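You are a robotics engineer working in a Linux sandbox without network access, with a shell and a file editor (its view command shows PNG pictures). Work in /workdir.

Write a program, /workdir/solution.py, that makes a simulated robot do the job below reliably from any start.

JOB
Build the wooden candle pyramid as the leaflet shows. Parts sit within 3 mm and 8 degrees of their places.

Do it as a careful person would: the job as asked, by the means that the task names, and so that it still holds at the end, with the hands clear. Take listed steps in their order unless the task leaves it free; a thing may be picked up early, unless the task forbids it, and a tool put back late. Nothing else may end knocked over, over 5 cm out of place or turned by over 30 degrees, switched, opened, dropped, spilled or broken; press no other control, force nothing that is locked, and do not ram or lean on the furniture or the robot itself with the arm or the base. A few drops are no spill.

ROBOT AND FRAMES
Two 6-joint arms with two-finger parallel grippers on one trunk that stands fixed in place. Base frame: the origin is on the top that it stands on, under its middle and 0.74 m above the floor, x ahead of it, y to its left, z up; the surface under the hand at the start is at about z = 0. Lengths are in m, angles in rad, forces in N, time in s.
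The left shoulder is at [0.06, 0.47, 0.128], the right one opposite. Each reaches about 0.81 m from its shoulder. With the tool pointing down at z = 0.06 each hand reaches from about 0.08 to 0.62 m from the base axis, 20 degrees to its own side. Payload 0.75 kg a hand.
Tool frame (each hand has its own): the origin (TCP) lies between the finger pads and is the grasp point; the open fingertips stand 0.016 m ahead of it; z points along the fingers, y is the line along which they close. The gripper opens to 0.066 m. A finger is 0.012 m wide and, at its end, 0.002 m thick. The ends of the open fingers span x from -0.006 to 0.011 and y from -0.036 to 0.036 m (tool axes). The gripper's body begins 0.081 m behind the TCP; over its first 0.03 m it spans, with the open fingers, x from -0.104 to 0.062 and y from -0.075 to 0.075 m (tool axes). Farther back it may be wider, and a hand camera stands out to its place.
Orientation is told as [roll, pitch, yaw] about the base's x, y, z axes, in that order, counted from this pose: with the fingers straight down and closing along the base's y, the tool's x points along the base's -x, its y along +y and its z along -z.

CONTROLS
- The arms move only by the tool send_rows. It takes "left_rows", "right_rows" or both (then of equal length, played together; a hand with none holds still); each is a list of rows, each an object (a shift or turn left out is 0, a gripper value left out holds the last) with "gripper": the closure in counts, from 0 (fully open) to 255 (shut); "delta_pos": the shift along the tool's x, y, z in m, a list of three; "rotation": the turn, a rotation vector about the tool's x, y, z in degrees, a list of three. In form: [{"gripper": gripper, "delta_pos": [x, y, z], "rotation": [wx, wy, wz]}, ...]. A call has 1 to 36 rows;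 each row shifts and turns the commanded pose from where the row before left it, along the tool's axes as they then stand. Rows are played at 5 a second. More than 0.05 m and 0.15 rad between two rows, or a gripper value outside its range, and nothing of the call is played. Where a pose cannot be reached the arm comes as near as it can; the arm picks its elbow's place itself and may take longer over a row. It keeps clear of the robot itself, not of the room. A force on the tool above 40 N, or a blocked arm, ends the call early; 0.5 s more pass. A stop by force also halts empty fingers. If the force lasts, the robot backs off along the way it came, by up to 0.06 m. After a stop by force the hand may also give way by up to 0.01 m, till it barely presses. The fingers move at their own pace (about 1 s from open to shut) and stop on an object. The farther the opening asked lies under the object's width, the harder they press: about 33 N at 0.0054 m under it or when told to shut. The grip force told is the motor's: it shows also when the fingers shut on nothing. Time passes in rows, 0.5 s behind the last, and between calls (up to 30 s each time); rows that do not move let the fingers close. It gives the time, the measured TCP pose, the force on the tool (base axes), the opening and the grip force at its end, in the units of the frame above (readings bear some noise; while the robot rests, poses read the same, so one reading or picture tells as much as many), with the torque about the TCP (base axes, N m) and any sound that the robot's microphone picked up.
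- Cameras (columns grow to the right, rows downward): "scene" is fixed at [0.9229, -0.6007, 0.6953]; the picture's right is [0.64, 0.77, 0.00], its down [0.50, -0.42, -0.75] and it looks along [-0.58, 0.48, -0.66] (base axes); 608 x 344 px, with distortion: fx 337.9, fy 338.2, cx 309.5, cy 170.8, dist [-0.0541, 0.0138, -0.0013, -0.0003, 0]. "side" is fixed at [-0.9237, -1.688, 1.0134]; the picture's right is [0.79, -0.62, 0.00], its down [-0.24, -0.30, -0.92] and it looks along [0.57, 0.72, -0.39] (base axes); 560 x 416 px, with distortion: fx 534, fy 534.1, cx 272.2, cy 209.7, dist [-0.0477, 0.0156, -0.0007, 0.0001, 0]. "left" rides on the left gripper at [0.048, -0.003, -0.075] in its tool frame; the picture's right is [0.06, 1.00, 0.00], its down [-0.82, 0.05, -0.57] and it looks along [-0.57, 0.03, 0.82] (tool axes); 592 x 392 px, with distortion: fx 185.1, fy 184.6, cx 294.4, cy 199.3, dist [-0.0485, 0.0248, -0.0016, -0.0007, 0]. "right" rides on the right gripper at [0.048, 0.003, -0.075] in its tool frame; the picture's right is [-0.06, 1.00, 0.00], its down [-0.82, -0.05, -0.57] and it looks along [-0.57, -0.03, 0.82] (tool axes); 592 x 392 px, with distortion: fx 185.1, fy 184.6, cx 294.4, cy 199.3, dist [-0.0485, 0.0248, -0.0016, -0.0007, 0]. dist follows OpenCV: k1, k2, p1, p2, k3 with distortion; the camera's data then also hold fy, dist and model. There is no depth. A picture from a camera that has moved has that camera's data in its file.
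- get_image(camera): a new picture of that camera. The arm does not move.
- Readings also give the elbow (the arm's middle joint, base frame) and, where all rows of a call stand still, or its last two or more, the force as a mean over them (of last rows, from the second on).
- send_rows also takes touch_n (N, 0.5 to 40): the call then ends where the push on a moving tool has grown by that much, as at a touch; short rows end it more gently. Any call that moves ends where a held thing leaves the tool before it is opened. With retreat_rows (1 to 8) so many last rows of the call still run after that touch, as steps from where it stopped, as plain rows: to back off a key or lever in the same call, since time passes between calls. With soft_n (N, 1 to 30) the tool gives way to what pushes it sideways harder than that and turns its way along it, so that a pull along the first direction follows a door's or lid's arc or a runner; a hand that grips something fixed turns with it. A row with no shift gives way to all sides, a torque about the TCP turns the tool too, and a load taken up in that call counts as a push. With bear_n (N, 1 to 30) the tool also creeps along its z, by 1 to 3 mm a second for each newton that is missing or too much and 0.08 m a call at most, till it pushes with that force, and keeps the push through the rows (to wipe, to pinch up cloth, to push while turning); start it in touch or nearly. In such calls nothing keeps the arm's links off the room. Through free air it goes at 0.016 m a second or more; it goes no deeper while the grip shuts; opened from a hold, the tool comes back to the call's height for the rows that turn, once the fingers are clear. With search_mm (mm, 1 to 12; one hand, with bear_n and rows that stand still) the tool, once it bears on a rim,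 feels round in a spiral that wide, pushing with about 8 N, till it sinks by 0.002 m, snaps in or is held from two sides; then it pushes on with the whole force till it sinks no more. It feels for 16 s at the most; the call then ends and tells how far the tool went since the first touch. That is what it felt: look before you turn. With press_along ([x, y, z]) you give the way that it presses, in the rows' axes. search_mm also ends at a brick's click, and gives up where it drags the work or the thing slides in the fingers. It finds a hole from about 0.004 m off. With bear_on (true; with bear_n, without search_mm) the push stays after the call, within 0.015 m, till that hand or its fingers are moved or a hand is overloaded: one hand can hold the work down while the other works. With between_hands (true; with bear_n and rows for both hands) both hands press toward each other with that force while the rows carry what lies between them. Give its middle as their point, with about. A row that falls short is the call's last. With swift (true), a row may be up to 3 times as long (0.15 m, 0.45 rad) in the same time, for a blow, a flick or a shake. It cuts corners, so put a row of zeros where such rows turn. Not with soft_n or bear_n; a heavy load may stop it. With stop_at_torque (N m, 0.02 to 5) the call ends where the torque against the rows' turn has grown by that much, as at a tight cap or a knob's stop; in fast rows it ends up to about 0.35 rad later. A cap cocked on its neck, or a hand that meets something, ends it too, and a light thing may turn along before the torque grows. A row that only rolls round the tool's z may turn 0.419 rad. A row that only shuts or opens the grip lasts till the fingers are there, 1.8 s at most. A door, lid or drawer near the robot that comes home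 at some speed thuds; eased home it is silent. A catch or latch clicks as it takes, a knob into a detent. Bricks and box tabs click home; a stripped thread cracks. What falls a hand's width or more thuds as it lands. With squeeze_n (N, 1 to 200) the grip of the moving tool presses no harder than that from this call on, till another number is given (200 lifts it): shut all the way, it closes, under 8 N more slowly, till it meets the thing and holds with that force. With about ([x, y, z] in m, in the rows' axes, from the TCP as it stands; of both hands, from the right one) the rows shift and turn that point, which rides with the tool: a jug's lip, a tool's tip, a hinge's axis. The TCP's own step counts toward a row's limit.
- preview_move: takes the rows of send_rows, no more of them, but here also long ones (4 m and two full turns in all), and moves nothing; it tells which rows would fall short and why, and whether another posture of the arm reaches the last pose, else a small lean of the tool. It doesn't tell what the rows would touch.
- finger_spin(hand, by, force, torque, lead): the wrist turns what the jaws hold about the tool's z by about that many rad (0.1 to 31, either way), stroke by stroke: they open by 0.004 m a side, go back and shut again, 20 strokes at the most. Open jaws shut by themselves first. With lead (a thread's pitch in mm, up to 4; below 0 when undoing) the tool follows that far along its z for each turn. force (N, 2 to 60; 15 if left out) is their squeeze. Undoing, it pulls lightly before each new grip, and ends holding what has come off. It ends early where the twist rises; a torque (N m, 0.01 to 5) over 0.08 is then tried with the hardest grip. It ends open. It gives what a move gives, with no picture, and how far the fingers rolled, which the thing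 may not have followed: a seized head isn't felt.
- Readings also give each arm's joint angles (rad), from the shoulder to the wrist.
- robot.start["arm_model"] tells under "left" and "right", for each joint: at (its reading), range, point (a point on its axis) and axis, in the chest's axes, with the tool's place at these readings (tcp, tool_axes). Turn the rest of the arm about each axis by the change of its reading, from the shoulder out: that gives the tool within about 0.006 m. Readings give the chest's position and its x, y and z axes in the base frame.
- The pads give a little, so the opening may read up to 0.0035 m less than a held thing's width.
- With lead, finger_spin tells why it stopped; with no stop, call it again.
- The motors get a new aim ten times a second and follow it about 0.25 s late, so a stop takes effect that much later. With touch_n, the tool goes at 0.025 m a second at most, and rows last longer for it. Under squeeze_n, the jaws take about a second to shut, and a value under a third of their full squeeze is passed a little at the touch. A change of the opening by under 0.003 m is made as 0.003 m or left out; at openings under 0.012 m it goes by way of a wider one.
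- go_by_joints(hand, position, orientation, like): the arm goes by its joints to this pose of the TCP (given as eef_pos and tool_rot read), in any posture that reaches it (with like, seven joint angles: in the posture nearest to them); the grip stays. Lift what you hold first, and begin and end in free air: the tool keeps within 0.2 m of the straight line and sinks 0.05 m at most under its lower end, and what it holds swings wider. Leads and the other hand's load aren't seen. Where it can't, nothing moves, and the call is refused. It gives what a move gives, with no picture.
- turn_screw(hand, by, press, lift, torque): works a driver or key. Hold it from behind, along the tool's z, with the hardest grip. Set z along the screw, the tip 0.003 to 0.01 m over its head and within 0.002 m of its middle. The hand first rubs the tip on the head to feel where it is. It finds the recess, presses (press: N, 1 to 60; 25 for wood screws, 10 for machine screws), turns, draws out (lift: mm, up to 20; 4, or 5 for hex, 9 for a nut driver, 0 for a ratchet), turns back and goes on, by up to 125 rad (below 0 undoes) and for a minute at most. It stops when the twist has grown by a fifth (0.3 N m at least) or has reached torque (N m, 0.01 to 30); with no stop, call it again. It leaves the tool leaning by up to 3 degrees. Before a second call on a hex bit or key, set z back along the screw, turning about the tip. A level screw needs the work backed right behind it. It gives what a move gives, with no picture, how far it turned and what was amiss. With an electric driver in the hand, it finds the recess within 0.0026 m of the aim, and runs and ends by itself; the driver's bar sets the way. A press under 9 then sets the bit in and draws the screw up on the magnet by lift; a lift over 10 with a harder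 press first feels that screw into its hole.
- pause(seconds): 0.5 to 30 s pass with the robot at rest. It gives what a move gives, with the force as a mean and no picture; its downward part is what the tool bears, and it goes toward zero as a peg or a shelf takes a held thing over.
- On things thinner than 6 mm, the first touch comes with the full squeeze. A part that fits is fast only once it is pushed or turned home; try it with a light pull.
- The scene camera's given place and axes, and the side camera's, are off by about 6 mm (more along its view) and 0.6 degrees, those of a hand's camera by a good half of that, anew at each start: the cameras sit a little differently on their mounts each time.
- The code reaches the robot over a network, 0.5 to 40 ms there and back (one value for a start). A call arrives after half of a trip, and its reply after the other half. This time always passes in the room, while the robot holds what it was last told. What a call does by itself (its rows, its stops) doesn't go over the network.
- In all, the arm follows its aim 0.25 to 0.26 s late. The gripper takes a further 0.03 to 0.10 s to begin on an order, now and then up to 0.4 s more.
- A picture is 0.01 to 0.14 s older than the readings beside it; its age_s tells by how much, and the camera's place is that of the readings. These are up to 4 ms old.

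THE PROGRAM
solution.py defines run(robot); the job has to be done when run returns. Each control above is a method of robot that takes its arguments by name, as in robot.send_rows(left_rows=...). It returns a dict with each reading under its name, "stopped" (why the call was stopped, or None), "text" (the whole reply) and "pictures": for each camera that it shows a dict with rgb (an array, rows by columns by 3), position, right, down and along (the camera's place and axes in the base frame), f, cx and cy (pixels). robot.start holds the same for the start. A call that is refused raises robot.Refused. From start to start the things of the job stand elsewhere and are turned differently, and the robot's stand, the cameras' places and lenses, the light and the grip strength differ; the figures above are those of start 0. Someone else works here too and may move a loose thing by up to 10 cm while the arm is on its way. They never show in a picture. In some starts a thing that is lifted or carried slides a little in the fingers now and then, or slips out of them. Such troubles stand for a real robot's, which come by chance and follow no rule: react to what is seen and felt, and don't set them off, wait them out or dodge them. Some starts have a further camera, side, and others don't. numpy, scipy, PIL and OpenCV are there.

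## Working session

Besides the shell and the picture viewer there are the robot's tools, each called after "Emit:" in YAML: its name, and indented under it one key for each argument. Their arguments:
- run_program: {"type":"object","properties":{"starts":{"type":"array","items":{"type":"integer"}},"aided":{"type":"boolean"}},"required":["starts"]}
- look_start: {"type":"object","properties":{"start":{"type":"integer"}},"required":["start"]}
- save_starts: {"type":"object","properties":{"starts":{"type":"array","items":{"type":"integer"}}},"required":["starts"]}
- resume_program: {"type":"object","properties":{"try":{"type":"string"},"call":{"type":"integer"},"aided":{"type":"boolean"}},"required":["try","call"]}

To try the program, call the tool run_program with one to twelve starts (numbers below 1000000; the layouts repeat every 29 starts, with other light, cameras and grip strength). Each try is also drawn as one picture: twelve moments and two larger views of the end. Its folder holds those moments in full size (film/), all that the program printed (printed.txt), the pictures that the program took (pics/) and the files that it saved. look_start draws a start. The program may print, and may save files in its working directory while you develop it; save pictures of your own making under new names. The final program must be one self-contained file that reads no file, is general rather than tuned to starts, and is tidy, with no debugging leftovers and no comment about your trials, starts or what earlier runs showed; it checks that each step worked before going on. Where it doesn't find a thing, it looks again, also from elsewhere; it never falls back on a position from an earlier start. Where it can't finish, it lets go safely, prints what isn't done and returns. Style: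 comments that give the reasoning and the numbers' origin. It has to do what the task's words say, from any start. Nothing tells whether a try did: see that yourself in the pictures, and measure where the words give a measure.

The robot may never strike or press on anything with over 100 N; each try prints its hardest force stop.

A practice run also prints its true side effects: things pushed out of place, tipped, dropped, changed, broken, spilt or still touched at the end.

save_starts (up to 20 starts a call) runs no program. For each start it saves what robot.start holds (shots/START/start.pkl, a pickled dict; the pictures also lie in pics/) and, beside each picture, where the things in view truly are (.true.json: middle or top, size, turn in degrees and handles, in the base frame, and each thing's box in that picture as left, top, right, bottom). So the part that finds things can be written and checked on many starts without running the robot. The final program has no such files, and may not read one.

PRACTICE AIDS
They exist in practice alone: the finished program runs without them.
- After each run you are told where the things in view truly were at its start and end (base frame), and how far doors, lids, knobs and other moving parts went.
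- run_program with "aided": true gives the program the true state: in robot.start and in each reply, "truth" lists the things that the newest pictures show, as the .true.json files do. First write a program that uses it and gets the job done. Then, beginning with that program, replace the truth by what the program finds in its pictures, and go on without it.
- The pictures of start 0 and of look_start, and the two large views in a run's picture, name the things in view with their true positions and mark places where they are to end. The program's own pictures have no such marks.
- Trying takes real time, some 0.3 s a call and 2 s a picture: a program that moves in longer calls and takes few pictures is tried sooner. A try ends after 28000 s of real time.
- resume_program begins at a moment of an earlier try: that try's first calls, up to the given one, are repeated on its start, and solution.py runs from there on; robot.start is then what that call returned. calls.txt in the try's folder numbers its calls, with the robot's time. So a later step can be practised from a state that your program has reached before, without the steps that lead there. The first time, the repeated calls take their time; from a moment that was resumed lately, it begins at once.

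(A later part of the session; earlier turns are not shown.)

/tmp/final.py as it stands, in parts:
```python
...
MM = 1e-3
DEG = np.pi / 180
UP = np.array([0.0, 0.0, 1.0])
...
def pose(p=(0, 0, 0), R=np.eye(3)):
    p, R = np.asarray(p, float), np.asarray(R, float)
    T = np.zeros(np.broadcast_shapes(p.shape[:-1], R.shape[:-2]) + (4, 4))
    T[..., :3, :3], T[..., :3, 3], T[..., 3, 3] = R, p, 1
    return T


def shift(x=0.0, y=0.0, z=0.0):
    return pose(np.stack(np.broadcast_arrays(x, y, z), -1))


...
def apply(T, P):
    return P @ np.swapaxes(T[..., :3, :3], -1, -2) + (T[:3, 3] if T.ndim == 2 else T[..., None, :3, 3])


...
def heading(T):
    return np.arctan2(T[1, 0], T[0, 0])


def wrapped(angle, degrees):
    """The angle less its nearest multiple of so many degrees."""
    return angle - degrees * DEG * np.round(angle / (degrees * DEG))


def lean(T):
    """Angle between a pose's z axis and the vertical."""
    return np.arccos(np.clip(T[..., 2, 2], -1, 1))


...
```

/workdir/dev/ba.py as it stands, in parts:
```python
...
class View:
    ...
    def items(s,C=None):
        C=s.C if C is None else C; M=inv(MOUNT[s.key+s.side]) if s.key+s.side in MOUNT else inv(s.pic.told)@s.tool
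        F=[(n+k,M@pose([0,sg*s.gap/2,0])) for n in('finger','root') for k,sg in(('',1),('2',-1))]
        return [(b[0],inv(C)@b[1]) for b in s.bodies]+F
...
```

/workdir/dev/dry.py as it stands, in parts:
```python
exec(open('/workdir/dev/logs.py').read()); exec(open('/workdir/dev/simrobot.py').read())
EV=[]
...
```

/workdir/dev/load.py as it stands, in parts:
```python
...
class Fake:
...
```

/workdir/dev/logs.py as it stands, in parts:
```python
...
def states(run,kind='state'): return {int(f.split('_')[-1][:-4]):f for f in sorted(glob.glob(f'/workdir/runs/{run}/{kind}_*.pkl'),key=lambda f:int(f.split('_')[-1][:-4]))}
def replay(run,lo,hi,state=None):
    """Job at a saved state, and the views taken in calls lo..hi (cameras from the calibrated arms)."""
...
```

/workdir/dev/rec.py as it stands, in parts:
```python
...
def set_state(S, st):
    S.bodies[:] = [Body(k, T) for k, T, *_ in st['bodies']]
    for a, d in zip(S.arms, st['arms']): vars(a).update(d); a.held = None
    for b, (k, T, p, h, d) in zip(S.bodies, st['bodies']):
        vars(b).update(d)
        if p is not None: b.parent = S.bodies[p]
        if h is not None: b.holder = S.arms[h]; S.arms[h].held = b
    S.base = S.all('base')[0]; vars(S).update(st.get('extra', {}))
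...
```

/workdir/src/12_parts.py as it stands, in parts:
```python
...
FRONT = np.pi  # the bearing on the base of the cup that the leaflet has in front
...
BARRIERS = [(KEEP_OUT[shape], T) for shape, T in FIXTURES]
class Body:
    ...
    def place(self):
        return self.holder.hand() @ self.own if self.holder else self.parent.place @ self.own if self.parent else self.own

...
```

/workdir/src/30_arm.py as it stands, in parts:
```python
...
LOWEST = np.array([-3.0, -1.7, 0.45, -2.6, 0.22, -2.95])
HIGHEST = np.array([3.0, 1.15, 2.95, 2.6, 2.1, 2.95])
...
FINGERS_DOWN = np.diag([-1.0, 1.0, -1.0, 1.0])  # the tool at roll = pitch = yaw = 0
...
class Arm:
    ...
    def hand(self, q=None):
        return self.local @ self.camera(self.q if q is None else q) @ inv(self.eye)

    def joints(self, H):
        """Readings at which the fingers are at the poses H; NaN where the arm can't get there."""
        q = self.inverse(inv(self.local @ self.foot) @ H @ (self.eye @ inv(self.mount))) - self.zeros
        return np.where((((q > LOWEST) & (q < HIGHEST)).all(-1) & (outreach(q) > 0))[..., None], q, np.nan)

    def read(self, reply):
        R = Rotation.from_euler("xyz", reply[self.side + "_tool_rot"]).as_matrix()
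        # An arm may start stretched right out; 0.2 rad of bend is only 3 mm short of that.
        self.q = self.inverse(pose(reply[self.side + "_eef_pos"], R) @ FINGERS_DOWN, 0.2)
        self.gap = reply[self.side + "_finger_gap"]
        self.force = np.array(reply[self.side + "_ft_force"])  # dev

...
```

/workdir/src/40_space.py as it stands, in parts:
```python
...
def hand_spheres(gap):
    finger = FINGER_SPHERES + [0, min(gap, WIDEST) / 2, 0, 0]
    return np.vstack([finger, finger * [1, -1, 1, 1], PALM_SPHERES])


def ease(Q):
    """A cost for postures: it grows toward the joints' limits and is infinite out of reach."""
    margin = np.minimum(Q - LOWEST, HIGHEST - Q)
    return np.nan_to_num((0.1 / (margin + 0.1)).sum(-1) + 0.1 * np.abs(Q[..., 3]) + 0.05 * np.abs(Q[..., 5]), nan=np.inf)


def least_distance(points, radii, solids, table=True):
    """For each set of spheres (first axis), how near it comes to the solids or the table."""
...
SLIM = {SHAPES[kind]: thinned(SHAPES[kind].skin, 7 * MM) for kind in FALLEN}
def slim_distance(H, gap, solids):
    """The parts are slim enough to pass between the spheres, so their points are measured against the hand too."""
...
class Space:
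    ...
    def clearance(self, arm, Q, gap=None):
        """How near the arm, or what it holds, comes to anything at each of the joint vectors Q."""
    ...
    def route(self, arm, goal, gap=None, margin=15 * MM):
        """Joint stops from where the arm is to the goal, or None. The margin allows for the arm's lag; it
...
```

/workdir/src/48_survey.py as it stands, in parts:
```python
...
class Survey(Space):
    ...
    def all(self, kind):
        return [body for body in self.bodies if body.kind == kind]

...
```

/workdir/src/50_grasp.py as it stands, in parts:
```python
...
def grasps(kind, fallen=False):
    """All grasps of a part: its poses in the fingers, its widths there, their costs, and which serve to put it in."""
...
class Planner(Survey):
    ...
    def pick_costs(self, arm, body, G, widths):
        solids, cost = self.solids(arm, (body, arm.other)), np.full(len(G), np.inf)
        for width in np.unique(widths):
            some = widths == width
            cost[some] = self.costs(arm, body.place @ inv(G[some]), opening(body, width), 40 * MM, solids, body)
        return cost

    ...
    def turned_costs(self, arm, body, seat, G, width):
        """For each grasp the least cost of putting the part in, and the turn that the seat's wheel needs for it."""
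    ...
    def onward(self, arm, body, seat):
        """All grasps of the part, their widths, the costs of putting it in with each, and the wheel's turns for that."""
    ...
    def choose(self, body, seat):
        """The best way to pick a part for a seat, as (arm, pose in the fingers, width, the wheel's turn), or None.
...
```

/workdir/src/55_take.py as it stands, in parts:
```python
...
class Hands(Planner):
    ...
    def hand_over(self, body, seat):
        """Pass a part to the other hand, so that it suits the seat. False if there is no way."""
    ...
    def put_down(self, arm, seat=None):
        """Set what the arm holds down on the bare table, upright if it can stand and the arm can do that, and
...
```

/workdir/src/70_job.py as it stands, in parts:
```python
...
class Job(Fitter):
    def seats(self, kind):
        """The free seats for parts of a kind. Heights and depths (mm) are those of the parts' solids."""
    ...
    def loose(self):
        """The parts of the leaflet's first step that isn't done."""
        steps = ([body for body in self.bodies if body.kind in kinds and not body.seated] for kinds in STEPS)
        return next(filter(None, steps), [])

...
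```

View /workdir/runs/049_start160/film.png

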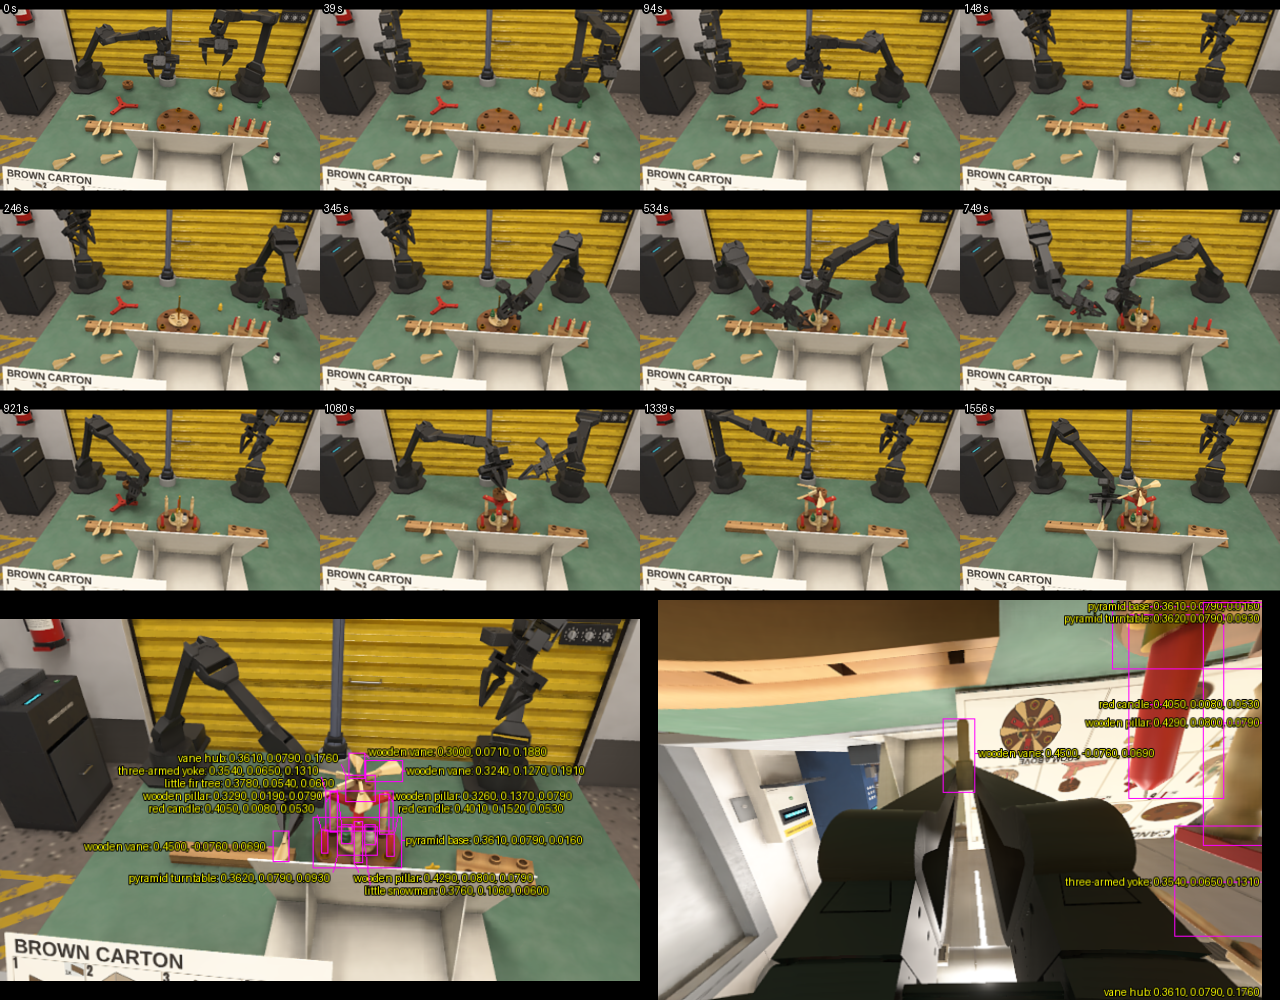

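```bash
cd /workdir && cat src/40_space.py; cat dev/logs.py; ls runs/049_start160 | head -50
```

```text
# ---------------------------------------------------------------------------- keeping clear

def spheres():
    """Spheres (centre, radius) on one finger and on the rest of the hand, finest at the fingertip."""
    finger = FINGERS[1][1].surface
    tip = finger[:, 2] > -12 * MM
    fine, coarse, palm = thinned(finger[tip], 4.5 * MM), thinned(finger[~tip], 13 * MM), thinned(PALM.surface, 26 * MM)
    return (np.vstack([np.c_[fine, np.zeros(len(fine))], np.c_[coarse, np.full(len(coarse), 2 * MM)]]),
            np.c_[palm, np.full(len(palm), 6 * MM)])


FINGER_SPHERES, PALM_SPHERES = spheres()
AMPLE = 30 * MM  # clearances are not told apart beyond this


def hand_spheres(gap):
    finger = FINGER_SPHERES + [0, min(gap, WIDEST) / 2, 0, 0]
    return np.vstack([finger, finger * [1, -1, 1, 1], PALM_SPHERES])


def ease(Q):
    """A cost for postures: it grows toward the joints' limits and is infinite out of reach."""
    margin = np.minimum(Q - LOWEST, HIGHEST - Q)
    return np.nan_to_num((0.1 / (margin + 0.1)).sum(-1) + 0.1 * np.abs(Q[..., 3]) + 0.05 * np.abs(Q[..., 5]), nan=np.inf)


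def least_distance(points, radii, solids, table=True):
    """For each set of spheres (first axis), how near it comes to the solids or the table."""
    best = np.minimum((points[..., 2] - radii).min(1), AMPLE) if table else np.full(len(points), AMPLE)
    low, high = points.min(1) - radii.max() - AMPLE, points.max(1) + radii.max() + AMPLE
    for shape, T in solids:
        box = apply(T, shape.corners)
        sets = np.flatnonzero(((low < box.max(0)) & (high > box.min(0))).all(1) & (best > 0))
        if len(sets):
            P = apply(inv(T), points[sets].reshape(-1, 3)).reshape(len(sets), -1, 3)
            beyond = np.maximum(shape.corners[0] - P, P - shape.corners[-1]).max(2) - radii
            i, j = np.nonzero(beyond < best[sets, None])
            np.minimum.at(best, sets[i], np.maximum(shape.distance(P[i, j]), beyond[i, j] + radii[j]) - radii[j])
    return best


class Field:
    """A distance function as a table over a box (its lowest and highest corner), AMPLE beyond."""

    CELL = 2 * MM

    def __init__(self, distance, low, high):
        self.low = low - AMPLE - self.CELL
        grid = np.stack(np.meshgrid(*map(np.arange, self.low, high + AMPLE + 2 * self.CELL, [self.CELL] * 3), indexing="ij"), -1)
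        self.table = np.array([distance(slab.reshape(-1, 3)).reshape(slab.shape[:2]) for slab in grid], np.float32)

    def __call__(self, P):
        cell = np.clip(((P - self.low) / self.CELL + 0.5).astype(np.int32), 0, np.array(self.table.shape) - 1)
        return self.table[cell[..., 0], cell[..., 1], cell[..., 2]]


PALM_FIELD = Field(PALM.distance, *PALM.corners[[0, -1]])
SHANK_FIELD = Field(lambda P: np.maximum(FINGERS[1][1].distance(P), P[:, 2] + 12 * MM), *FINGERS[1][1].corners[[0, -1]])
SLIM = {SHAPES[kind]: thinned(SHAPES[kind].skin, 7 * MM) for kind in FALLEN}


def slim_distance(H, gap, solids):
    """The parts are slim enough to pass between the spheres, so their points are measured against the hand too."""
    best, middle = np.full(len(H), AMPLE), (H @ shift(z=-0.11))[:, :3, 3]
    for shape, T in solids:
        if shape in SLIM:
            near = np.flatnonzero(np.linalg.norm(middle - apply(T, shape.middle), axis=1) < 0.135 + AMPLE + shape.radius)
            if len(near):
                P = apply(inv(H[near]) @ T, SLIM[shape])
                best[near] = np.minimum(best[near], PALM_FIELD(P).min(1) - MM)
                P[..., 1] = np.abs(P[..., 1]) - min(gap, WIDEST) / 2
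                best[near] = np.minimum(best[near], SHANK_FIELD(P).min(1) - MM)
    return best


class Space:
    """The two arms among the things on the table."""

    def __init__(self, robot):
        self.robot = robot
        self.arms = [Arm(robot, "left"), Arm(robot, "right")]
        self.arms[1].other, self.arms[0].other = self.arms
        self.bodies = []
        self.unseen = []  # solids that stand for whatever has not been looked at yet

    def solids(self, arm, skip=()):
        """What is in the arm's way; skip may name bodies and the other arm."""
        other = arm.other
        return (BARRIERS + self.unseen + ([] if other in skip else other.solids())
                + [(b.shape, b.place) for b in self.bodies if b.holder is not arm and b not in skip and b.holder not in skip])

    @staticmethod
    def room(H, gap, solids, table=True):
        """Clearance of a hand at work, where the fingertips need only a third of what the rest needs."""
        shape = hand_spheres(gap)
        tips = shape[:, 3] == 0
        return np.min([3 * least_distance(apply(H, shape[tips, :3]), shape[tips, 3], solids, table),
                       least_distance(apply(H, shape[~tips, :3]), shape[~tips, 3], solids, table), slim_distance(H, gap, solids)], 0)

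    @staticmethod
    def elbow_room(arm, Q, solids):
        """Clearance of the forearm, which is 40 mm in radius."""
        elbow, wrist, _ = (T[:, None, :3, 3] for T in arm.frames(Q + arm.zeros))
        forearm = elbow + np.linspace(0, 1, 9)[:, None] * (wrist - elbow)
        return np.minimum(least_distance(forearm, np.full(9, 40 * MM), solids), outreach(Q))

    def clearance(self, arm, Q, gap=None):
        """How near the arm, or what it holds, comes to anything at each of the joint vectors Q."""
        gap = arm.gap if gap is None else gap
        shape, H, solids = hand_spheres(gap), arm.hand(Q), self.solids(arm)
        best = np.min([slim_distance(H, gap, solids), least_distance(apply(H, shape[:, :3]), shape[:, 3], solids),
                       self.elbow_room(arm, Q, solids)], 0)
        if arm.held:  # the barriers are for the hand alone
            skin = apply(H @ arm.held.own, SLIM[arm.held.shape])
            best = np.minimum(best, least_distance(skin, np.zeros(skin.shape[1]), FIXTURES + solids[len(BARRIERS):]))
        return best

    def route(self, arm, goal, gap=None, margin=15 * MM):
        """Joint stops from where the arm is to the goal, or None. The margin allows for the arm's lag; it
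        shrinks toward ends that lie closer to something themselves."""
        start = arm.q
        ends = arm.hand(np.array([start, goal]))[:, :3, 3]
        room = self.clearance(arm, np.array([start, goal]), gap)
        room -= 0.3 * np.abs(room) + 0.5 * MM

        def length(a, b):
            T = arm.tool(np.linspace(a, b, 5))
            steps = change(T[:-1], T[1:])
            return np.linalg.norm(steps[:, :3], axis=1).sum() + 0.12 * np.linalg.norm(steps[:, 3:], axis=1).sum()

        def free(a, b):
            Q = np.linspace(a, b, 2 + int(length(a, b) / 0.012))
            away = np.linalg.norm(arm.hand(Q)[:, None, :3, 3] - ends, axis=2)
            need = np.minimum((room + 0.2 * away).min(1), margin)
            return all((self.clearance(arm, Q[k::4], gap) > need[k::4]).all() for k in (2, 0, 1, 3) if len(Q[k::4]))

        def exits(q):
            """The joints themselves and those reached from them by rising or drawing back, nearest first."""
            H, found = arm.hand(q), [q]
            for far in (0.05, 0.1, 0.16, 0.24):
                inward = unit((arm.shoulder - H[:3, 3]) * [1, 1, 0])
                ways = np.array([UP, -H[:3, 2], unit(UP + inward), inward, *unit(UP + RANDOM.normal(size=(2, 3)))])
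                found += [p for p in arm.joints(pose(far * ways) @ H) if np.isfinite(p).all() and free(q, p)]
            return found

        if free(start, goal):
            return [goal]
        outs, ins = exits(start), exits(goal)
        pairs = sorted(((a, b) for a in outs for b in ins), key=lambda p: length(start, p[0]) + length(*p) + length(p[1], goal))
        ways = [[a, b] for a, b in pairs[1:25]]
        for a, b in pairs[:60:2]:  # by way of a folded posture, high above everything
            middle = (a + b) / 2
            middle[1:3] = RANDOM.uniform([-0.9, 0.9], [-0.1, 1.7])
            ways.append([a, middle, b])
        for way in ways + [[a, np.r_[a[0], -0.55, 1.5, a[3:]], np.r_[b[0], -0.55, 1.5, b[3:]], b] for a, b in pairs[::5]]:
            if all(free(a, b) for a, b in zip(way, way[1:])):
                return [q for q in way if q is not start and q is not goal] + [goal]
        # In a tight spot, trees of random steps grow from both ends until they meet.
        trees = [[start, q] for q in outs], [[goal, q] for q in ins]
        for tree, other in (trees, trees[::-1]) * 250:
            way = tree[RANDOM.integers(len(tree))]
            q = np.clip(way[-1] + RANDOM.normal(size=6) * 0.4 * 0.05 ** RANDOM.random(), LOWEST + 0.02, HIGHEST - 0.02)
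            if free(way[-1], q):
                tree.append(way + [q])
                rest = min(other, key=lambda way: np.linalg.norm(way[-1] - q))
                if free(q, rest[-1]):
                    way = (tree[-1] + rest[::-1])[::1 if tree is trees[0] else -1]
                    for a in way:  # cut out the detours
                        k = next(k for k, b in enumerate(way) if b is a)
                        del way[k + 1:next((j for j in range(len(way) - 1, k + 1, -1) if free(a, way[j])), k + 1)]
                    return way[1:]
        return None

    def travel(self, arm, goal, gap=None):
        """Go to these joints, opening or closing empty fingers to `gap` on the way. False if no way is free."""
        routes = (self.route(arm, goal, None if gap is None else max(gap, arm.gap), margin * MM) for margin in (15, 10, 7))
        stops = next(filter(None, routes), None) if np.isfinite(goal).all() else None
        if stops is None:
            return False
        arm.swing(stops, grip=None if gap is None else counts(gap))
        return True

    def look(self, arm):
        picture = self.robot.get_image(camera=arm.side)["pictures"][arm.side]
        return View(arm, arm.q, self.bodies, picture)
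exec(open('/workdir/dev/load.py').read())
sys.path.insert(0,'/workdir')
def Zp(x,y,z,deg): return shift(x,y,z)@turn(2,deg*DEG)
def truth_bodies(T):
    B=[]; pil=[t for t in T if 'pillar' in t['name']]; can=[t for t in T if 'candle' in t['name']]
    for t in T:
        n=t['name'].split()[-1]; x,y,z=t['centre']; a=t['yaw']
        if n=='base': B.append(Body(n,Zp(x,y,0,a+90)))
        elif n=='turntable': B.append(Body(n,Zp(x,y,0,a-90)))
        elif n=='yoke': B.append(Body(n,Zp(x,y,0,a+90)@shift(-0.0157)))
        elif n=='hub': B.append(Body(n,Zp(x,y,0,a)))
        elif n in('pillar','candle'): B.append(Body(n,Zp(x,y,0.008,0)))
        elif n!='vane': B.append(Body(n,Zp(x,y,0,0)))
    if len(pil+can)==6:
        c=np.mean([t['centre'] for t in pil+can],0); B.append(Body('rack',Zp(c[0],c[1],0,pil[0]['yaw']+90)))
    return B
def load_run(run):
    L=pickle.load(open(f'/workdir/runs/{run}/log.pkl','rb')); S=Space(Fake(L['start'])); V=[]
    for arm in S.arms: find_fingers([View(arm,arm.q,[],L['start']['pictures'][arm.side])])
    files=iter(sorted((f for f in glob.glob(f'/workdir/runs/{run}/pics/*.png') if '/000_' not in f),key=lambda f:int(f.split('/')[-1].split('_')[0])))
    for e in L['log']:
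        if e['name']=='get_image':
            (c,p),=e['rep']['pictures'].items(); p=dict(p,rgb=cv2.imread(next(files))[:,:,::-1])
            arm=S.arms[c=='right']; v=View(arm,arm.q,S.bodies,p); v.tag=L.get('tags',{}).get(e['n']); v.n=e['n']; V.append(v)
        else:
            for arm in S.arms: arm.read(e['rep'])
    return S,V,L
def get_truth(s):
    import lay,os; d=os.getcwd(); os.chdir('/workdir'); T=lay.truth(s); os.chdir(d); return T
def calibrated(s,run='011'):
    S,V,L=load_run(f'{run}_start{s}'); err,eyes,Tb,T0=pickle.load(open(f'/workdir/dev/cal{s}.pkl','rb'))
    for a,e,y in zip(S.arms,err,eyes): a.eye=y; a.calibrate(e)
    B=truth_bodies(get_truth(s)); D=Tb@inv(T0)
    for b in B: b.own=D@b.own
    for v in V: v.C=v.expected=v.arm.camera(v.q)
    return S,V,B,D
def states(run,kind='state'): return {int(f.split('_')[-1][:-4]):f for f in sorted(glob.glob(f'/workdir/runs/{run}/{kind}_*.pkl'),key=lambda f:int(f.split('_')[-1][:-4]))}
def replay(run,lo,hi,state=None):
    """Job at a saved state, and the views taken in calls lo..hi (cameras from the calibrated arms)."""
    L=pickle.load(open(f'/workdir/runs/{run}/log.pkl','rb')); all_={**states(run),**states(run,'trouble')}
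    st=pickle.load(open(all_[state if state else min(states(run))],'rb')); S=Job(Fake(st['start'])); set_state(S,st); V=[]
    keep=[(a.q,a.gap,a.local) for a in S.arms]
    for a in S.arms: a.local=np.eye(4)
    files=iter(sorted((f for f in glob.glob(f'/workdir/runs/{run}/pics/*.png') if '/000_' not in f),key=lambda f:int(f.split('/')[-1].split('_')[0])))
    for e in L['log']:
        if e['name']=='get_image':
            f=next(files)
            if lo<=e['n']<=hi:
                (c,p),=e['rep']['pictures'].items(); arm=S.arms[c=='right']; v=View(arm,arm.q,S.bodies,dict(p,rgb=cv2.imread(f)[:,:,::-1])); v.n=e['n']; V.append(v)
        else:
            for arm in S.arms: arm.read(e['rep'])
    for a,k in zip(S.arms,keep): a.q,a.gap,a.local=k
    return S,V
calls.txt
film
film.png
fits
log.pkl
notes.txt
pics
printed.txt
solution.py
state_117.pkl
state_156.pkl
state_194.pkl
state_235.pkl
state_293.pkl
state_335.pkl
state_375.pkl
state_416.pkl
state_452.pkl
state_492.pkl
state_543.pkl
state_583.pkl
state_623.pkl
state_679.pkl
state_738.pkl
state_798.pkl
state_82.pkl
state_859.pkl
trouble_876.pkl
```

```bash
cd /workdir && cat > /tmp/t30.py <<'E'
exec(open('/workdir/dev/logs.py').read())
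S,V=replay('049_start160',0,0,876)
arm=S.arms[1]; body=arm.held
print('q',arm.q.round(2),'gap',arm.gap,'ease',ease(arm.q), 'LOW',LOWEST.round(2),'HIGH',HIGHEST.round(2))
print('hand',arm.hand().round(3))
print('clear',S.clearance(arm,arm.q[None])*1e3)
for b in S.bodies:
    if b is body: continue
    sol=[(b.shape,b.place)]; H=arm.hand()[None]; sh=hand_spheres(arm.gap)
    skin=apply(H@body.own,SLIM[body.shape])
    d=[slim_distance(H,arm.gap,sol)[0],least_distance(apply(H,sh[:,:3]),sh[:,3],sol,False)[0],least_distance(skin,np.zeros(skin.shape[1]),sol,False)[0]]
    if min(d)<0.03: print(b.kind,np.round(np.array(d)*1e3,1),b.place[:3,3].round(3))
for i,sol in enumerate(BARRIERS):
    H=arm.hand()[None]; sh=hand_spheres(arm.gap); print('barrier',i,least_distance(apply(H,sh[:,:3]),sh[:,3],[sol],False)*1e3)
import time
for name,d in dict(up=UP,back=-arm.hand()[:3,2],left=[0,1,0],right=[0,-1,0],inw=[-1,0,0]).items():
    Q=arm.joints(pose(np.outer(np.arange(0,0.11,0.01),d))@arm.hand()); ok=np.isfinite(Q).all(1)
    print(name,ok.sum(),(S.clearance(arm,Q[ok])*1e3).round(1))
t=time.time(); print(S.route(arm,REST[arm.side] if isinstance(REST,dict) else arm.home) , time.time()-t)
E
grep -n "def rest" -A14 src/4*.py | head -30; python3 /tmp/t30.py
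```

```text
src/46_find.py:41:def resting(kind, up, raised=0.0):
src/46_find.py-42-    """The pose in which a part lies on the table with this direction of its own pointing up."""
src/46_find.py-43-    R = Rotation.align_vectors([UP], [unit(np.array(up, float))])[0].as_matrix()
src/46_find.py-44-    middle = R @ SHAPES[kind].middle * (kind == "vane" or up[2] < 1)
src/46_find.py-45-    return pose((-middle[0], -middle[1], raised - (SHAPES[kind].surface @ R[2]).min()), R)
src/46_find.py-46-
src/46_find.py-47-
src/46_find.py:48:def rests(kind, fallen=False):
src/46_find.py-49-    """How a part may be found. Vanes lie on either side, stand in or across the rail, or lean on it."""
src/46_find.py-50-    if kind == "vane":
src/46_find.py-51-        usual = [resting(kind, up) for up in ((0.16, -0.98, 0.09), (0.18, 0.98, 0), (0.35, 0, 0.94), (-0.2, 0, 0.98))]
src/46_find.py-52-        usual.append(resting(kind, UP, 8 * MM))
src/46_find.py-53-    else:
src/46_find.py-54-        usual = [np.eye(4)]
src/46_find.py-55-    return usual + [resting(kind, up) for up in FALLEN.get(kind, ()) if fallen]
src/46_find.py-56-
src/46_find.py-57-
src/46_find.py-58-def stencil(points):
src/46_find.py-59-    """Per layer of 10 mm, the weights that compare a footprint with the 5 mm around it."""
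src/46_find.py-60-    points = points[points[:, 2] < 55 * MM]
src/46_find.py-61-    half = int(np.abs(points[:, :2]).max() / Map.CELL) + 5
src/46_find.py-62-    layer = np.zeros((2 * half + 1, 2 * half + 1), np.uint8)
--
src/46_find.py:263:    def restore(self):
src/46_find.py-264-        for body, own in self.bodies.items():
src/46_find.py-265-            body.own = own
src/46_find.py-266-        for view, C in self.views.items():
src/46_find.py-267-            view.C = C
src/46_find.py-268-
src/46_find.py-269-
q [ 1.17  0.53  1.77 -1.56  1.05  2.26] gap 0.0067 ease 0.8595770738987518 LOW [-3.   -1.7   0.45 -2.6   0.22 -2.95] HIGH [3.   1.15 2.95 2.6  2.1  2.95]
hand [[-0.35 -0.    0.94  0.41]
 [ 0.02  1.    0.01 -0.07]
 [-0.94  0.02 -0.35  0.09]
 [ 0.    0.    0.    1.  ]]
clear [5.]
pillar [ 9.   5.5 30. ] [0.33 0.02 0.02]
rail [30.  30.  27.5] [ 0.41 -0.2  -0.  ]
yoke [ 5.  5. 30.] [0.36 0.08 0.12]
vane [17.  18.8 30. ] [0.35 0.06 0.19]
barrier 0 [30.]
barrier 1 [30.]
barrier 2 [30.]
up 11 [  5.   -2.2  -2.2  -7.1  -7.  -12.  -15.  -15.  -13.  -10.   -7. ]
back 11 [ 5.   0.3  3.5  7.  10.3  6.9 13.3 19.  25.6 28.1 30. ]
left 11 [  5.  -5. -15. -15. -15. -20. -24. -24. -22. -24. -24.]
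right 11 [ 5.   5.  12.3 18.  23.  25.6 27.3 27.3 27.2 27.2 27.2]
inw 11 [ 5.  -3.1  0.1  4.8  8.3 12.9 17.6 22.3 28.6 30.  30. ]Traceback (most recent call last):
  File "/tmp/t30.py", line 19, in <module>
    t=time.time(); print(S.route(arm,REST[arm.side] if isinstance(REST,dict) else arm.home) , time.time()-t)
                                                                  ^^^^
NameError: name 'REST' is not defined
```

```bash
cd /workdir && grep -n "def rest(self" -A14 src/*.py | cut -d- -f3- | head -30; cat > /tmp/t30.py <<'E'
exec(open('/workdir/dev/logs.py').read())
import time
S,V=replay('049_start160',0,0,876)
arm=S.arms[1]; body=arm.held
class Stop(Exception): pass
def travel(a,goal,gap=None):
    t=time.time(); r=[S.route(a,goal,None,m*MM) is not None for m in (15,)] if np.isfinite(goal).all() else 'nan'
    print('travel',a.side,a.hand(goal)[:3,3].round(3),goal.round(2),r,round(time.time()-t,1)); return False
S.travel=travel; S.rest=lambda a:None; S.look=None
seat,=S.seats('vane')
held = shift(z=1.5 * MM) @ body.own[None]
print('insert',S.turned_costs(arm,body,seat,held,arm.width))
print('onward',np.isfinite(S.onward(arm.other,body,seat)[2]).sum())
print(S.hand_over(body,seat))
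try: S.put_down(arm,seat)
except Trouble as e: print(e)
E
python3 /tmp/t30.py
```

```text
src/48_survey.py:40:    def rest(self, arm):
        """Fold the arm away, above its own side, with the base in sight if that can be."""
        stops = [overhead(arm, degrees, 0.24, 0, 0.26) for degrees in (-20, 15, -55)]
        if self.base:
            eye = np.array([0.22, 0.42 * arm.sign, 0.37])
            x, y, z = self.base.place[:3, 3] - eye
            camera = pose(eye) @ turn(2, np.arctan2(y, x)) @ turn(1, np.arctan2(np.hypot(x, y), z) - 0.35) @ turn(2, np.pi / 2)
            stops.insert(0, arm.joints(camera @ inv(arm.eye)))
        for q in filter(lambda q: np.isfinite(q).all(), stops):
            if np.abs(q - arm.q).max() < 0.05 or self.clearance(arm, q[None])[0] > 10 * MM and self.travel(arm, q):
                arm.local = np.eye(4)
                if not arm.held and arm.gap < 0.05:
                    arm.grip(WIDEST)  # out of the camera's way
                return
        raise Trouble(f"the {arm.side} arm finds no way back")
insert (array([inf]), array([0.]))
onward 35
False
there is no place to put the vane down
```

```bash
cd /workdir && grep -n "FALLEN *=" -B2 -A6 src/*.py | cut -c1-220; grep -h "down!" -A3 runs/04[0-9]_*/notes.txt | grep -v "^--" | cut -c1-150 | grep -A3 "down! vane" | head -60
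```

```text
src/12_parts.py-40-FRONT = np.pi  # the bearing on the base of the cup that the leaflet has in front
src/12_parts.py-41-# Directions in a part that can point up when it has fallen (faces of its convex hull under its centre of mass).
src/12_parts.py:42:FALLEN = dict(vane=[(0, 0.22, -0.97), (0, 0.71, -0.71), (-0.19, -0.68, 0.71)], tree=[(0.97, 0, -0.25)], snowman=[(1, 0, -0.1)],
src/12_parts.py-43-              bell=[(1, 0, -0.12)], pillar=[(1, 0, 0)], candle=[(1, 0, 0)], star=[(0, 1, 0)], yoke=[],
src/12_parts.py-44-              hub=[(0.725, 0, 0.69), (1, 0, 0), (0.4, 0, -0.917), (0, 0, -1)], turntable=[(0.28, 0, 0.96), (0.95, 0, -0.3)])
src/12_parts.py-45-
src/12_parts.py-46-# The hand, in the fingers' frame. A finger's y counts from the plane of its pad: TIP is the outline that
src/12_parts.py-47-# its own camera sees, FINGER holds all of it.
src/12_parts.py-48-TIP = np.array([(8.2, 0, 17.5), (-1.25, 0, 17.5), (18.4, 6, -31.6), (-26.2, 6.8, -56), (18.4, 21, -31.6), (-26.2, 29, -56)])
868  171 down! vane
874  174 pick vane left 40 [9.0 0.0 11.8] 7.7
877  175 track vane 1 0.658 134 [-3.3 -0.7 2.2 9.4 24.7 -1.2] -0.0603
877  175 audit rac 0.65/101 van 0.66/134
862  151 down! vane
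869  155 pick vane right 117 [61.9 -6.8 4.4] 2.6
872  155 track vane 1 0.747 122 [-0.5 -0.2 0.5 -19.9 9.8 -5.7] -0.332
872  155 audit rai 0.55/105 van 0.75/121
--
879  153 down! vane
885  155 pick vane left 40 [9.0 0.0 11.8] 7.7
888  157 track vane 1 0.779 88.4 [1.0 1.0 -0.1 39.0 -1.8 -8.9] -0.51
888  158 audit rac 0.77/174 pil 0.59/52 can 0.69/30 van 0.78/88
859  159 down! vane
866  163 pick vane right 90 [-0.0 -5.0 -9.0] 10
869  169 track vane 1 0.74 151 [-0.7 -0.6 1.9 22.4 11.0 13.5] 0.779
869  170 audit bas 0.49/51 van 0.75/146
902  162 down! vane
909  166 pick vane left 20 [9.0 0.0 11.4] 7.7
913  168 track vane 1 0.756 137 [0.9 -0.2 -0.1 9.8 0.8 34.6] 1.98
913  168 audit van 0.76/137
859  147 down! vane
866  152 turn hub 60 left 1.47
870  153 track vane 1 0.586 432 [-0.4 1.4 0.2 0.1 4.5 -3.5] -0.113
870  153 audit bas 0.51/29 pil 0.65/42 yok 0.62/154 hub 0.54/71 van 0.33/103 van 0.69/27 van 0.64/77 van 0.87/75 van 0.69/56 sno 0.58/18
--
898  144 down! vane
904  146 pick vane right 117 [61.9 -6.8 4.4] 2.6
907  147 track vane 1 0.752 144 [-0.1 -0.1 1.7 -28.9 -15.1 -15.5] -0.875
907  147 audit van 0.75/143
688  138 down! vane
695  142 pick vane right 110 [76.8 -2.5 6.8] 2.6
698  142 track vane 1 0.818 127 [0.1 0.2 0.7 -15.5 3.5 -5.2] -0.297
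698  142 audit van 0.82/128
--
939  173 down! vane
946  176 turn hub -60 right 1.01
949  177 track vane 1 0.631 409 [-0.3 0.5 0.3 2.5 2.1 2.5] 0.35
949  177 audit can 0.72/17 pil 0.58/19 pil 0.55/24 tur 0.44/21 yok 0.51/139 hub 0.36/39 van 0.65/99 van 0.56/100 van 0.66/73 van 0.74/106
--
667  142 down! vane
673  145 pick vane left 10 [9.0 0.0 10.9] 7.7
678  185 track vane 1 0.221 56.2 [-5.2 16.3 5.1 -73.7 77.1 -142.4] -8.33
678  185 TROUBLE the vane is not where it was
1007  222 down! vane
1014  225 turn hub -60 left 1.08
1018  226 track vane 1 0.709 297 [0.1 0.9 0.3 -0.4 -0.9 -0.1] -0.0732
1018  226 audit yok 0.64/11 hub 0.73/13 van 0.64/96 van 0.77/38 van 0.73/147
--
917    5 down! vane
924    8 pick vane right 117 [61.9 -6.8 4.4] 2.6
927    8 track vane 1 0.763 117 [0.4 -0.1 0.5 -19.0 1.3 13.1] 0.75
927    8 audit pil 0.69/52 pil 0.53/11 can 0.62/31 hub 0.71/66 bel 0.66/20 van 0.62/80 van 0.67/13 van 0.76/116
918    6 down! vane
925    9 pick vane right 117 [61.9 -6.8 4.4] 2.6
928   10 track vane 1 0.81 161 [1.4 -1.4 0.4 -22.0 -21.4 0.2] 0.0243
928   10 audit rai 0.47/295 van 0.81/160
923  196 down! vane
930  199 pick vane left 20 [9.0 0.0 11.4] 7.7
933  201 track vane 1 0.266 119 [0.0 13.3 2.2 -140.9 -69.7 -150.3] -8.32
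```

```bash
cd /workdir && ./show 049_start160 'pick|CHECK|down!|meet|turn |TROU' 160 580 880 | head -40
```

```text
583  CHECKPOINT 12
583  pick vane right 50 [9.0 0.0 9.8] 7.7
623  CHECKPOINT 13
623  turn hub -30 right 2.74
642  pick vane right 30 [9.0 0.0 11.7] 7.7
679  CHECKPOINT 14
679  pick vane right 114 [60.0 -6.1 4.8] 2.6
697  meet [0.197 0.018 0.253] 20
738  CHECKPOINT 15
738  pick vane right 118 [64.0 -7.0 4.3] 2.6
756  meet [0.190 0.033 0.302] 20
798  CHECKPOINT 16
798  pick vane right 117 [61.9 -6.8 4.4] 2.6
817  meet [0.196 0.041 0.155] 20
859  CHECKPOINT 17
859  pick vane right 69.2 [9.8 -0.1 10.6] 7.7
876  down! vane
876  TROUBLE there is no place to put the vane down
876  down! vane
876  TROUBLE there is no place to put the vane down
876  down! vane
876  TROUBLE there is no place to put the vane down
876  down! vane
876  TROUBLE there is no place to put the vane down
876  down! vane
876  TROUBLE there is no place to put the vane down
876  down! vane
876  TROUBLE there is no place to put the vane down
876  down! vane
876  TROUBLE there is no place to put the vane down
876  down! vane
876  TROUBLE there is no place to put the vane down
876  down! vane
876  TROUBLE there is no place to put the vane down
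876  down! vane
876  TROUBLE there is no place to put the vane down
```

```bash
cd /workdir && cat > /tmp/t31.py <<'E'
exec(open('/workdir/dev/logs.py').read())
import time
for st in (583,623,859):
    S,V=replay('049_start160',0,0,st)
    seat,=S.seats('vane')
    print(st)
    for b in S.loose():
        G,w,own,final=grasps('vane',lean(b.place)>0.5)
        r=[]
        for arm in S.arms:
            c=S.pick_costs(arm,b,G,w); r.append((arm.side,int(np.isfinite(c[final]).sum()),int(np.isfinite(c[~final]).sum()),[round(lean(g@FINGERS_DOWN)/DEG) for g in G[final&np.isfinite(c)]]))
        way=S.choose(b,seat)
        print('  ',b.place[:3,3].round(3),round(heading(b.place)/DEG),r,way is not None)
E
python3 /tmp/t31.py
```

```text
583
   [ 0.36 -0.4   0.01] 86 [('left', 0, 0, []), ('right', 0, 55, [])] True
   [ 0.59 -0.34  0.01] -39 [('left', 0, 0, []), ('right', 0, 61, [])] True
   [ 0.41 -0.27  0.03] 1 [('left', 0, 0, []), ('right', 36, 28, [30, 30, 20, 20, 10, 10, 0, 0, 10, 10, 20, 20, 30, 30, 40, 40, 50, 60, 30, 30, 20, 20, 10, 10, 0, 0, 10, 10, 20, 20, 30, 30, 40, 40, 50, 60])] True
   [ 0.41 -0.07  0.03] 1 [('left', 0, 0, []), ('right', 16, 10, [20, 10, 10, 0, 0, 10, 10, 20, 20, 10, 10, 0, 0, 10, 10, 20])] False
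   [ 0.41 -0.22  0.03] 1 [('left', 0, 0, []), ('right', 34, 28, [30, 30, 20, 20, 10, 10, 0, 0, 10, 10, 20, 20, 30, 30, 40, 50, 60, 30, 30, 20, 20, 10, 10, 0, 0, 10, 10, 20, 20, 30, 30, 40, 50, 60])] True
   [ 0.56 -0.14  0.01] -56 [('left', 0, 0, []), ('right', 0, 45, [])] True
623
   [ 0.36 -0.4   0.01] 86 [('left', 0, 0, []), ('right', 0, 56, [])] True
   [ 0.59 -0.34  0.01] -39 [('left', 0, 0, []), ('right', 0, 61, [])] True
   [ 0.41 -0.07  0.03] 1 [('left', 0, 0, []), ('right', 16, 10, [20, 10, 10, 0, 0, 10, 10, 20, 20, 10, 10, 0, 0, 10, 10, 20])] False
   [ 0.41 -0.22  0.03] 1 [('left', 0, 0, []), ('right', 34, 28, [30, 30, 20, 20, 10, 10, 0, 0, 10, 10, 20, 20, 30, 30, 40, 50, 60, 30, 30, 20, 20, 10, 10, 0, 0, 10, 10, 20, 20, 30, 30, 40, 50, 60])] True
   [ 0.56 -0.14  0.01] -56 [('left', 0, 0, []), ('right', 0, 44, [])] True
859
   [ 0.41 -0.07  0.03] 1 [('left', 0, 0, []), ('right', 0, 0, [])] False
```

```bash
cd /workdir && cat > /tmp/t32.py <<'E'
exec(open('/workdir/dev/logs.py').read())
run='049_start158'
for st,f in sorted({**states(run),**states(run,'trouble')}.items()):
    s=pickle.load(open(f,'rb')); S=Job(Fake(s['start'])); set_state(S,s)
    (t,),(h,)=S.all('turntable'),S.all('hub')
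    print(st,round(wrapped(heading(t.own)-FRONT,360)/DEG,1),round(heading(h.own)/DEG,1),end=' | ')
E
python3 /tmp/t32.py; echo; ./show 049_start158 '.' 170 798 870 | grep -v audit | head -60
```

```text
82 -90.4 11.1 | 118 -38.4 11.1 | 155 -38.3 11.1 | 195 -38.5 11.1 | 234 -39.4 11.1 | 288 -1.0 11.1 | 332 -1.0 11.1 | 372 -1.0 11.1 | 413 -1.0 11.1 | 451 -1.0 11.1 | 489 -1.0 11.1 | 543 -1.0 11.1 | 586 -1.2 13.7 | 623 -1.2 15.7 | 684 -1.2 16.9 | 742 -1.2 16.6 | 798 -1.2 16.7 | 844 -1.2 -82.3 | 847 -1.2 -85.1 | 885 -1.2 33.0 | 937 -1.2 33.0 | 958 -1.2 33.0 | 1030 -1.2 32.4 | 1084 21.8 32.7 | 
798  sight hub 0.65/225 bas 0.67/87 van 0.66/167 offset [0.9 -0.3 0.2 -7.5 38.4 1.7] grip [0.6 0.0 0.4 2.9 51.5 -4.3] parent [-0.0 -0.2 -0.3 -1.3 3.1 -0.2]
798  SEATED vane [0.9 -0.3 0.2 -7.5 38.4 1.7]
798  CHECKPOINT 16
798  turn hub -90 left 1.13
802  track vane 1 0.581 199 [0.5 0.9 -0.3 -1.7 2.1 0.3] 0.0666
806  track vane 2 0.698 185 [-0.8 0.1 -0.0 0.8 3.2 6.1] -0.294
810  at grasp [0.6 -0.5 -0.0 3.1 2.9 3.6]
818  track vane 1 0.349 220 [0.3 -0.0 -0.4 6.0 -3.8 -7.4] -1.46
818  turned -91.6 vanes 0.0727 0.17 -1.19 0.0687
818  pick vane left 90 [20.5 -3.5 7.0] 14
820  track vane 1 0.73 105 [0.6 1.4 0.3 -0.1 -4.9 5.7] 0.328
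824  track vane 2 0.64 108 [-1.4 0.3 0.1 -4.2 -2.4 6.0] 0.344
829  at grasp [0.6 -0.1 1.8 0.3 -2.2 1.3]
830  shut 13 14
833  grip vane 0.612 86.7 [0.2 -0.0 -0.5 -28.2 7.5 14.2]
835  insert vane left 1.82 [-0.7 -0.0 2.3 -2.1 1.1 0.8]
837  grip vane 0.589 87 [0.1 -0.0 -0.2 3.6 -0.6 0.8]
841  sight hub 0.31/174 bas 0.22/74 van 0.66/194 offset [-2.6 1.9 30.8 9.9 -14.8 131.2] grip [0.0 0.0 -0.0 1.7 1.1 0.5] parent [-0.3 1.0 1.6 -15.9 -17.6 -129.4]
844  TROUBLE the left hand is held up
844  turn hub -30 right 0.972
847  track vane 1 0.396 285 [-0.7 0.3 0.2 5.9 -0.6 1.8] -2.51
847  confirm vane 0.126 51.4
847  confirm hub 0.407 283
847  confirm vane 0.125 51.4
847  TROUBLE the vane is not where it was
860  confirm base 0.529 521
860  confirm hub 0.696 1.05e+03
860  confirm vane 0.741 298
864  insert vane left 2.02 [-1.4 -0.0 2.4 2.3 1.0 2.1]
866  grip vane 0.6 95.5 [0.1 -0.0 0.4 9.7 2.5 -5.5]
870  sight hub 0.76/189 bas 0.47/114 van 0.66/244 offset [-0.3 -0.2 27.0 2.9 0.0 -11.1] grip [-0.2 0.3 -0.1 7.3 -1.5 -1.6] parent [-0.2 1.0 -0.4 7.7 -2.0 8.8]
```

```bash
cd /workdir && sed -n 811,848p runs/049_start158/calls.txt | cut -c1-170; ./show 049_start158 '.' 200 870 1084 | grep -E "audit|confirm|TROU|pick|found|inspect|down!" | head -50
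```

```text
811 1435.1 s send_rows
812 1442.9 s send_rows
813 1443.8 s send_rows
814 1446.2 s send_rows
815 1447.3 s send_rows
816 1448.8 s send_rows
817 1451.4 s send_rows
818 1451.4 s get_image
819 1457.2 s send_rows
820 1457.2 s get_image
821 1461.4 s send_rows
822 1462.2 s go_by_joints
823 1463.7 s send_rows
824 1463.8 s get_image
825 1465.3 s send_rows
826 1466.5 s send_rows
827 1468.2 s send_rows
828 1469.5 s send_rows
829 1470.6 s send_rows
830 1472.0 s send_rows
831 1473.9 s send_rows
832 1475.5 s send_rows
833 1475.5 s get_image
834 1475.7 s get_image
835 1483.4 s send_rows
836 1484.1 s go_by_joints
837 1484.2 s get_image
838 1485.8 s send_rows
839 1491.1 s send_rows
840 1491.1 s get_image
841 1491.2 s get_image
842 1494.5 s send_rows
843 1495.2 s go_by_joints
844 1496.6 s send_rows
845 1502.0 s send_rows
846 1505.8 s send_rows
847 1505.8 s get_image
848 1512.0 s send_rows
885  pick vane right 90 [19.5 -4.3 7.0] 14
890  audit rai 0.72/95 van 0.78/118
908  audit van 0.61/69
923  down! vane
930  pick vane left 20 [9.0 0.0 11.4] 7.7
933  audit rac 0.80/90 van 0.26/121
937  TROUBLE the vane is not where it was
951  confirm vane 0.417 329
951  pick vane left 107 [81.8 -10.4 2.4] 2.6
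954  audit
958  TROUBLE the vane is not where it was
974  confirm vane 0.711 274
974  pick vane left 110 [76.8 -2.5 6.8] 2.6
976  audit bas 0.50/83 pil 0.71/35 tur 0.82/31
992  audit
1007  audit bas 0.45/61
1038  audit pil 0.75/48 pil 0.56/56 pil 0.61/74 can 0.84/30 can 0.67/19 can 0.67/54 tur 0.58/141 yok 0.68/255 hub 0.63/79 tre 0.14/27 bel 0.15/20 van 0.63/84 van 0.59/64 van 0.65/87 van 0.68/64 sno 0.
1038  confirm tree 0.191 28.6
1038  confirm turntable 0.677 232
1038  confirm tree 0.674 27.3
1045  audit pil 0.55/69 pil 0.57/92 pil 0.57/53 can 0.73/53 can 0.69/18 can 0.71/43 tur 0.73/155 yok 0.68/258 hub 0.67/105 tre 0.76/10 bel 0.61/26 van 0.72/80 van 0.63/68 van 0.73/96 van 0.66/36 sno 0
1045  inspect 0.2/0.68 0.8/0.61
1045  inspect -0.1/0.51 1.0/0.46
1045  inspect 0.3/0.68 1.2/0.61
1045  inspect -0.1/0.66 0.5/0.63
1045  inspect -0.4/0.67 0.9/0.52
1045  inspect 0.2/0.70 0.9/0.58
1045  pick star left 20 [0.0 0.0 30.8] 6.6
1048  audit rac 0.72/110 hol 0.73/48 sta 0.71/46
```

```bash
cd /workdir && cat pic; ./pic 0.7 049_158:806 049_158:818 049_158:841:0 049_158:841:1 049_158:847 049_158:870:0 && echo ok
```

```text
#!/usr/bin/env python3
# pic scale run:call[:k] ...   -> the k-th fit picture of that call
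import sys,glob,cv2,numpy as np
sc=float(sys.argv[1]); ims=[]
for a in sys.argv[2:]:
    run,call,*k=a.split(':'); d=glob.glob(f'/workdir/runs/{run.replace("_","_start")}')[0]
    fs=sorted(glob.glob(f'{d}/fits/{int(call):03d}_*.jpg'),key=lambda f:int(f.split('_')[-1][:-4])); im=cv2.imread(fs[int(k[0]) if k else -1])
    ims+=[cv2.resize(im[:,j:j+440],None,fx=sc,fy=sc,interpolation=cv2.INTER_AREA) for j in range(0,im.shape[1],440)]
nc=min(len(ims),int(3.6/sc))
while len(ims)%nc: ims.append(ims[0]*0)
cv2.imwrite('/workdir/v/a.png',np.vstack([np.hstack(ims[i:i+nc]) for i in range(0,len(ims),nc)]))
ok
```

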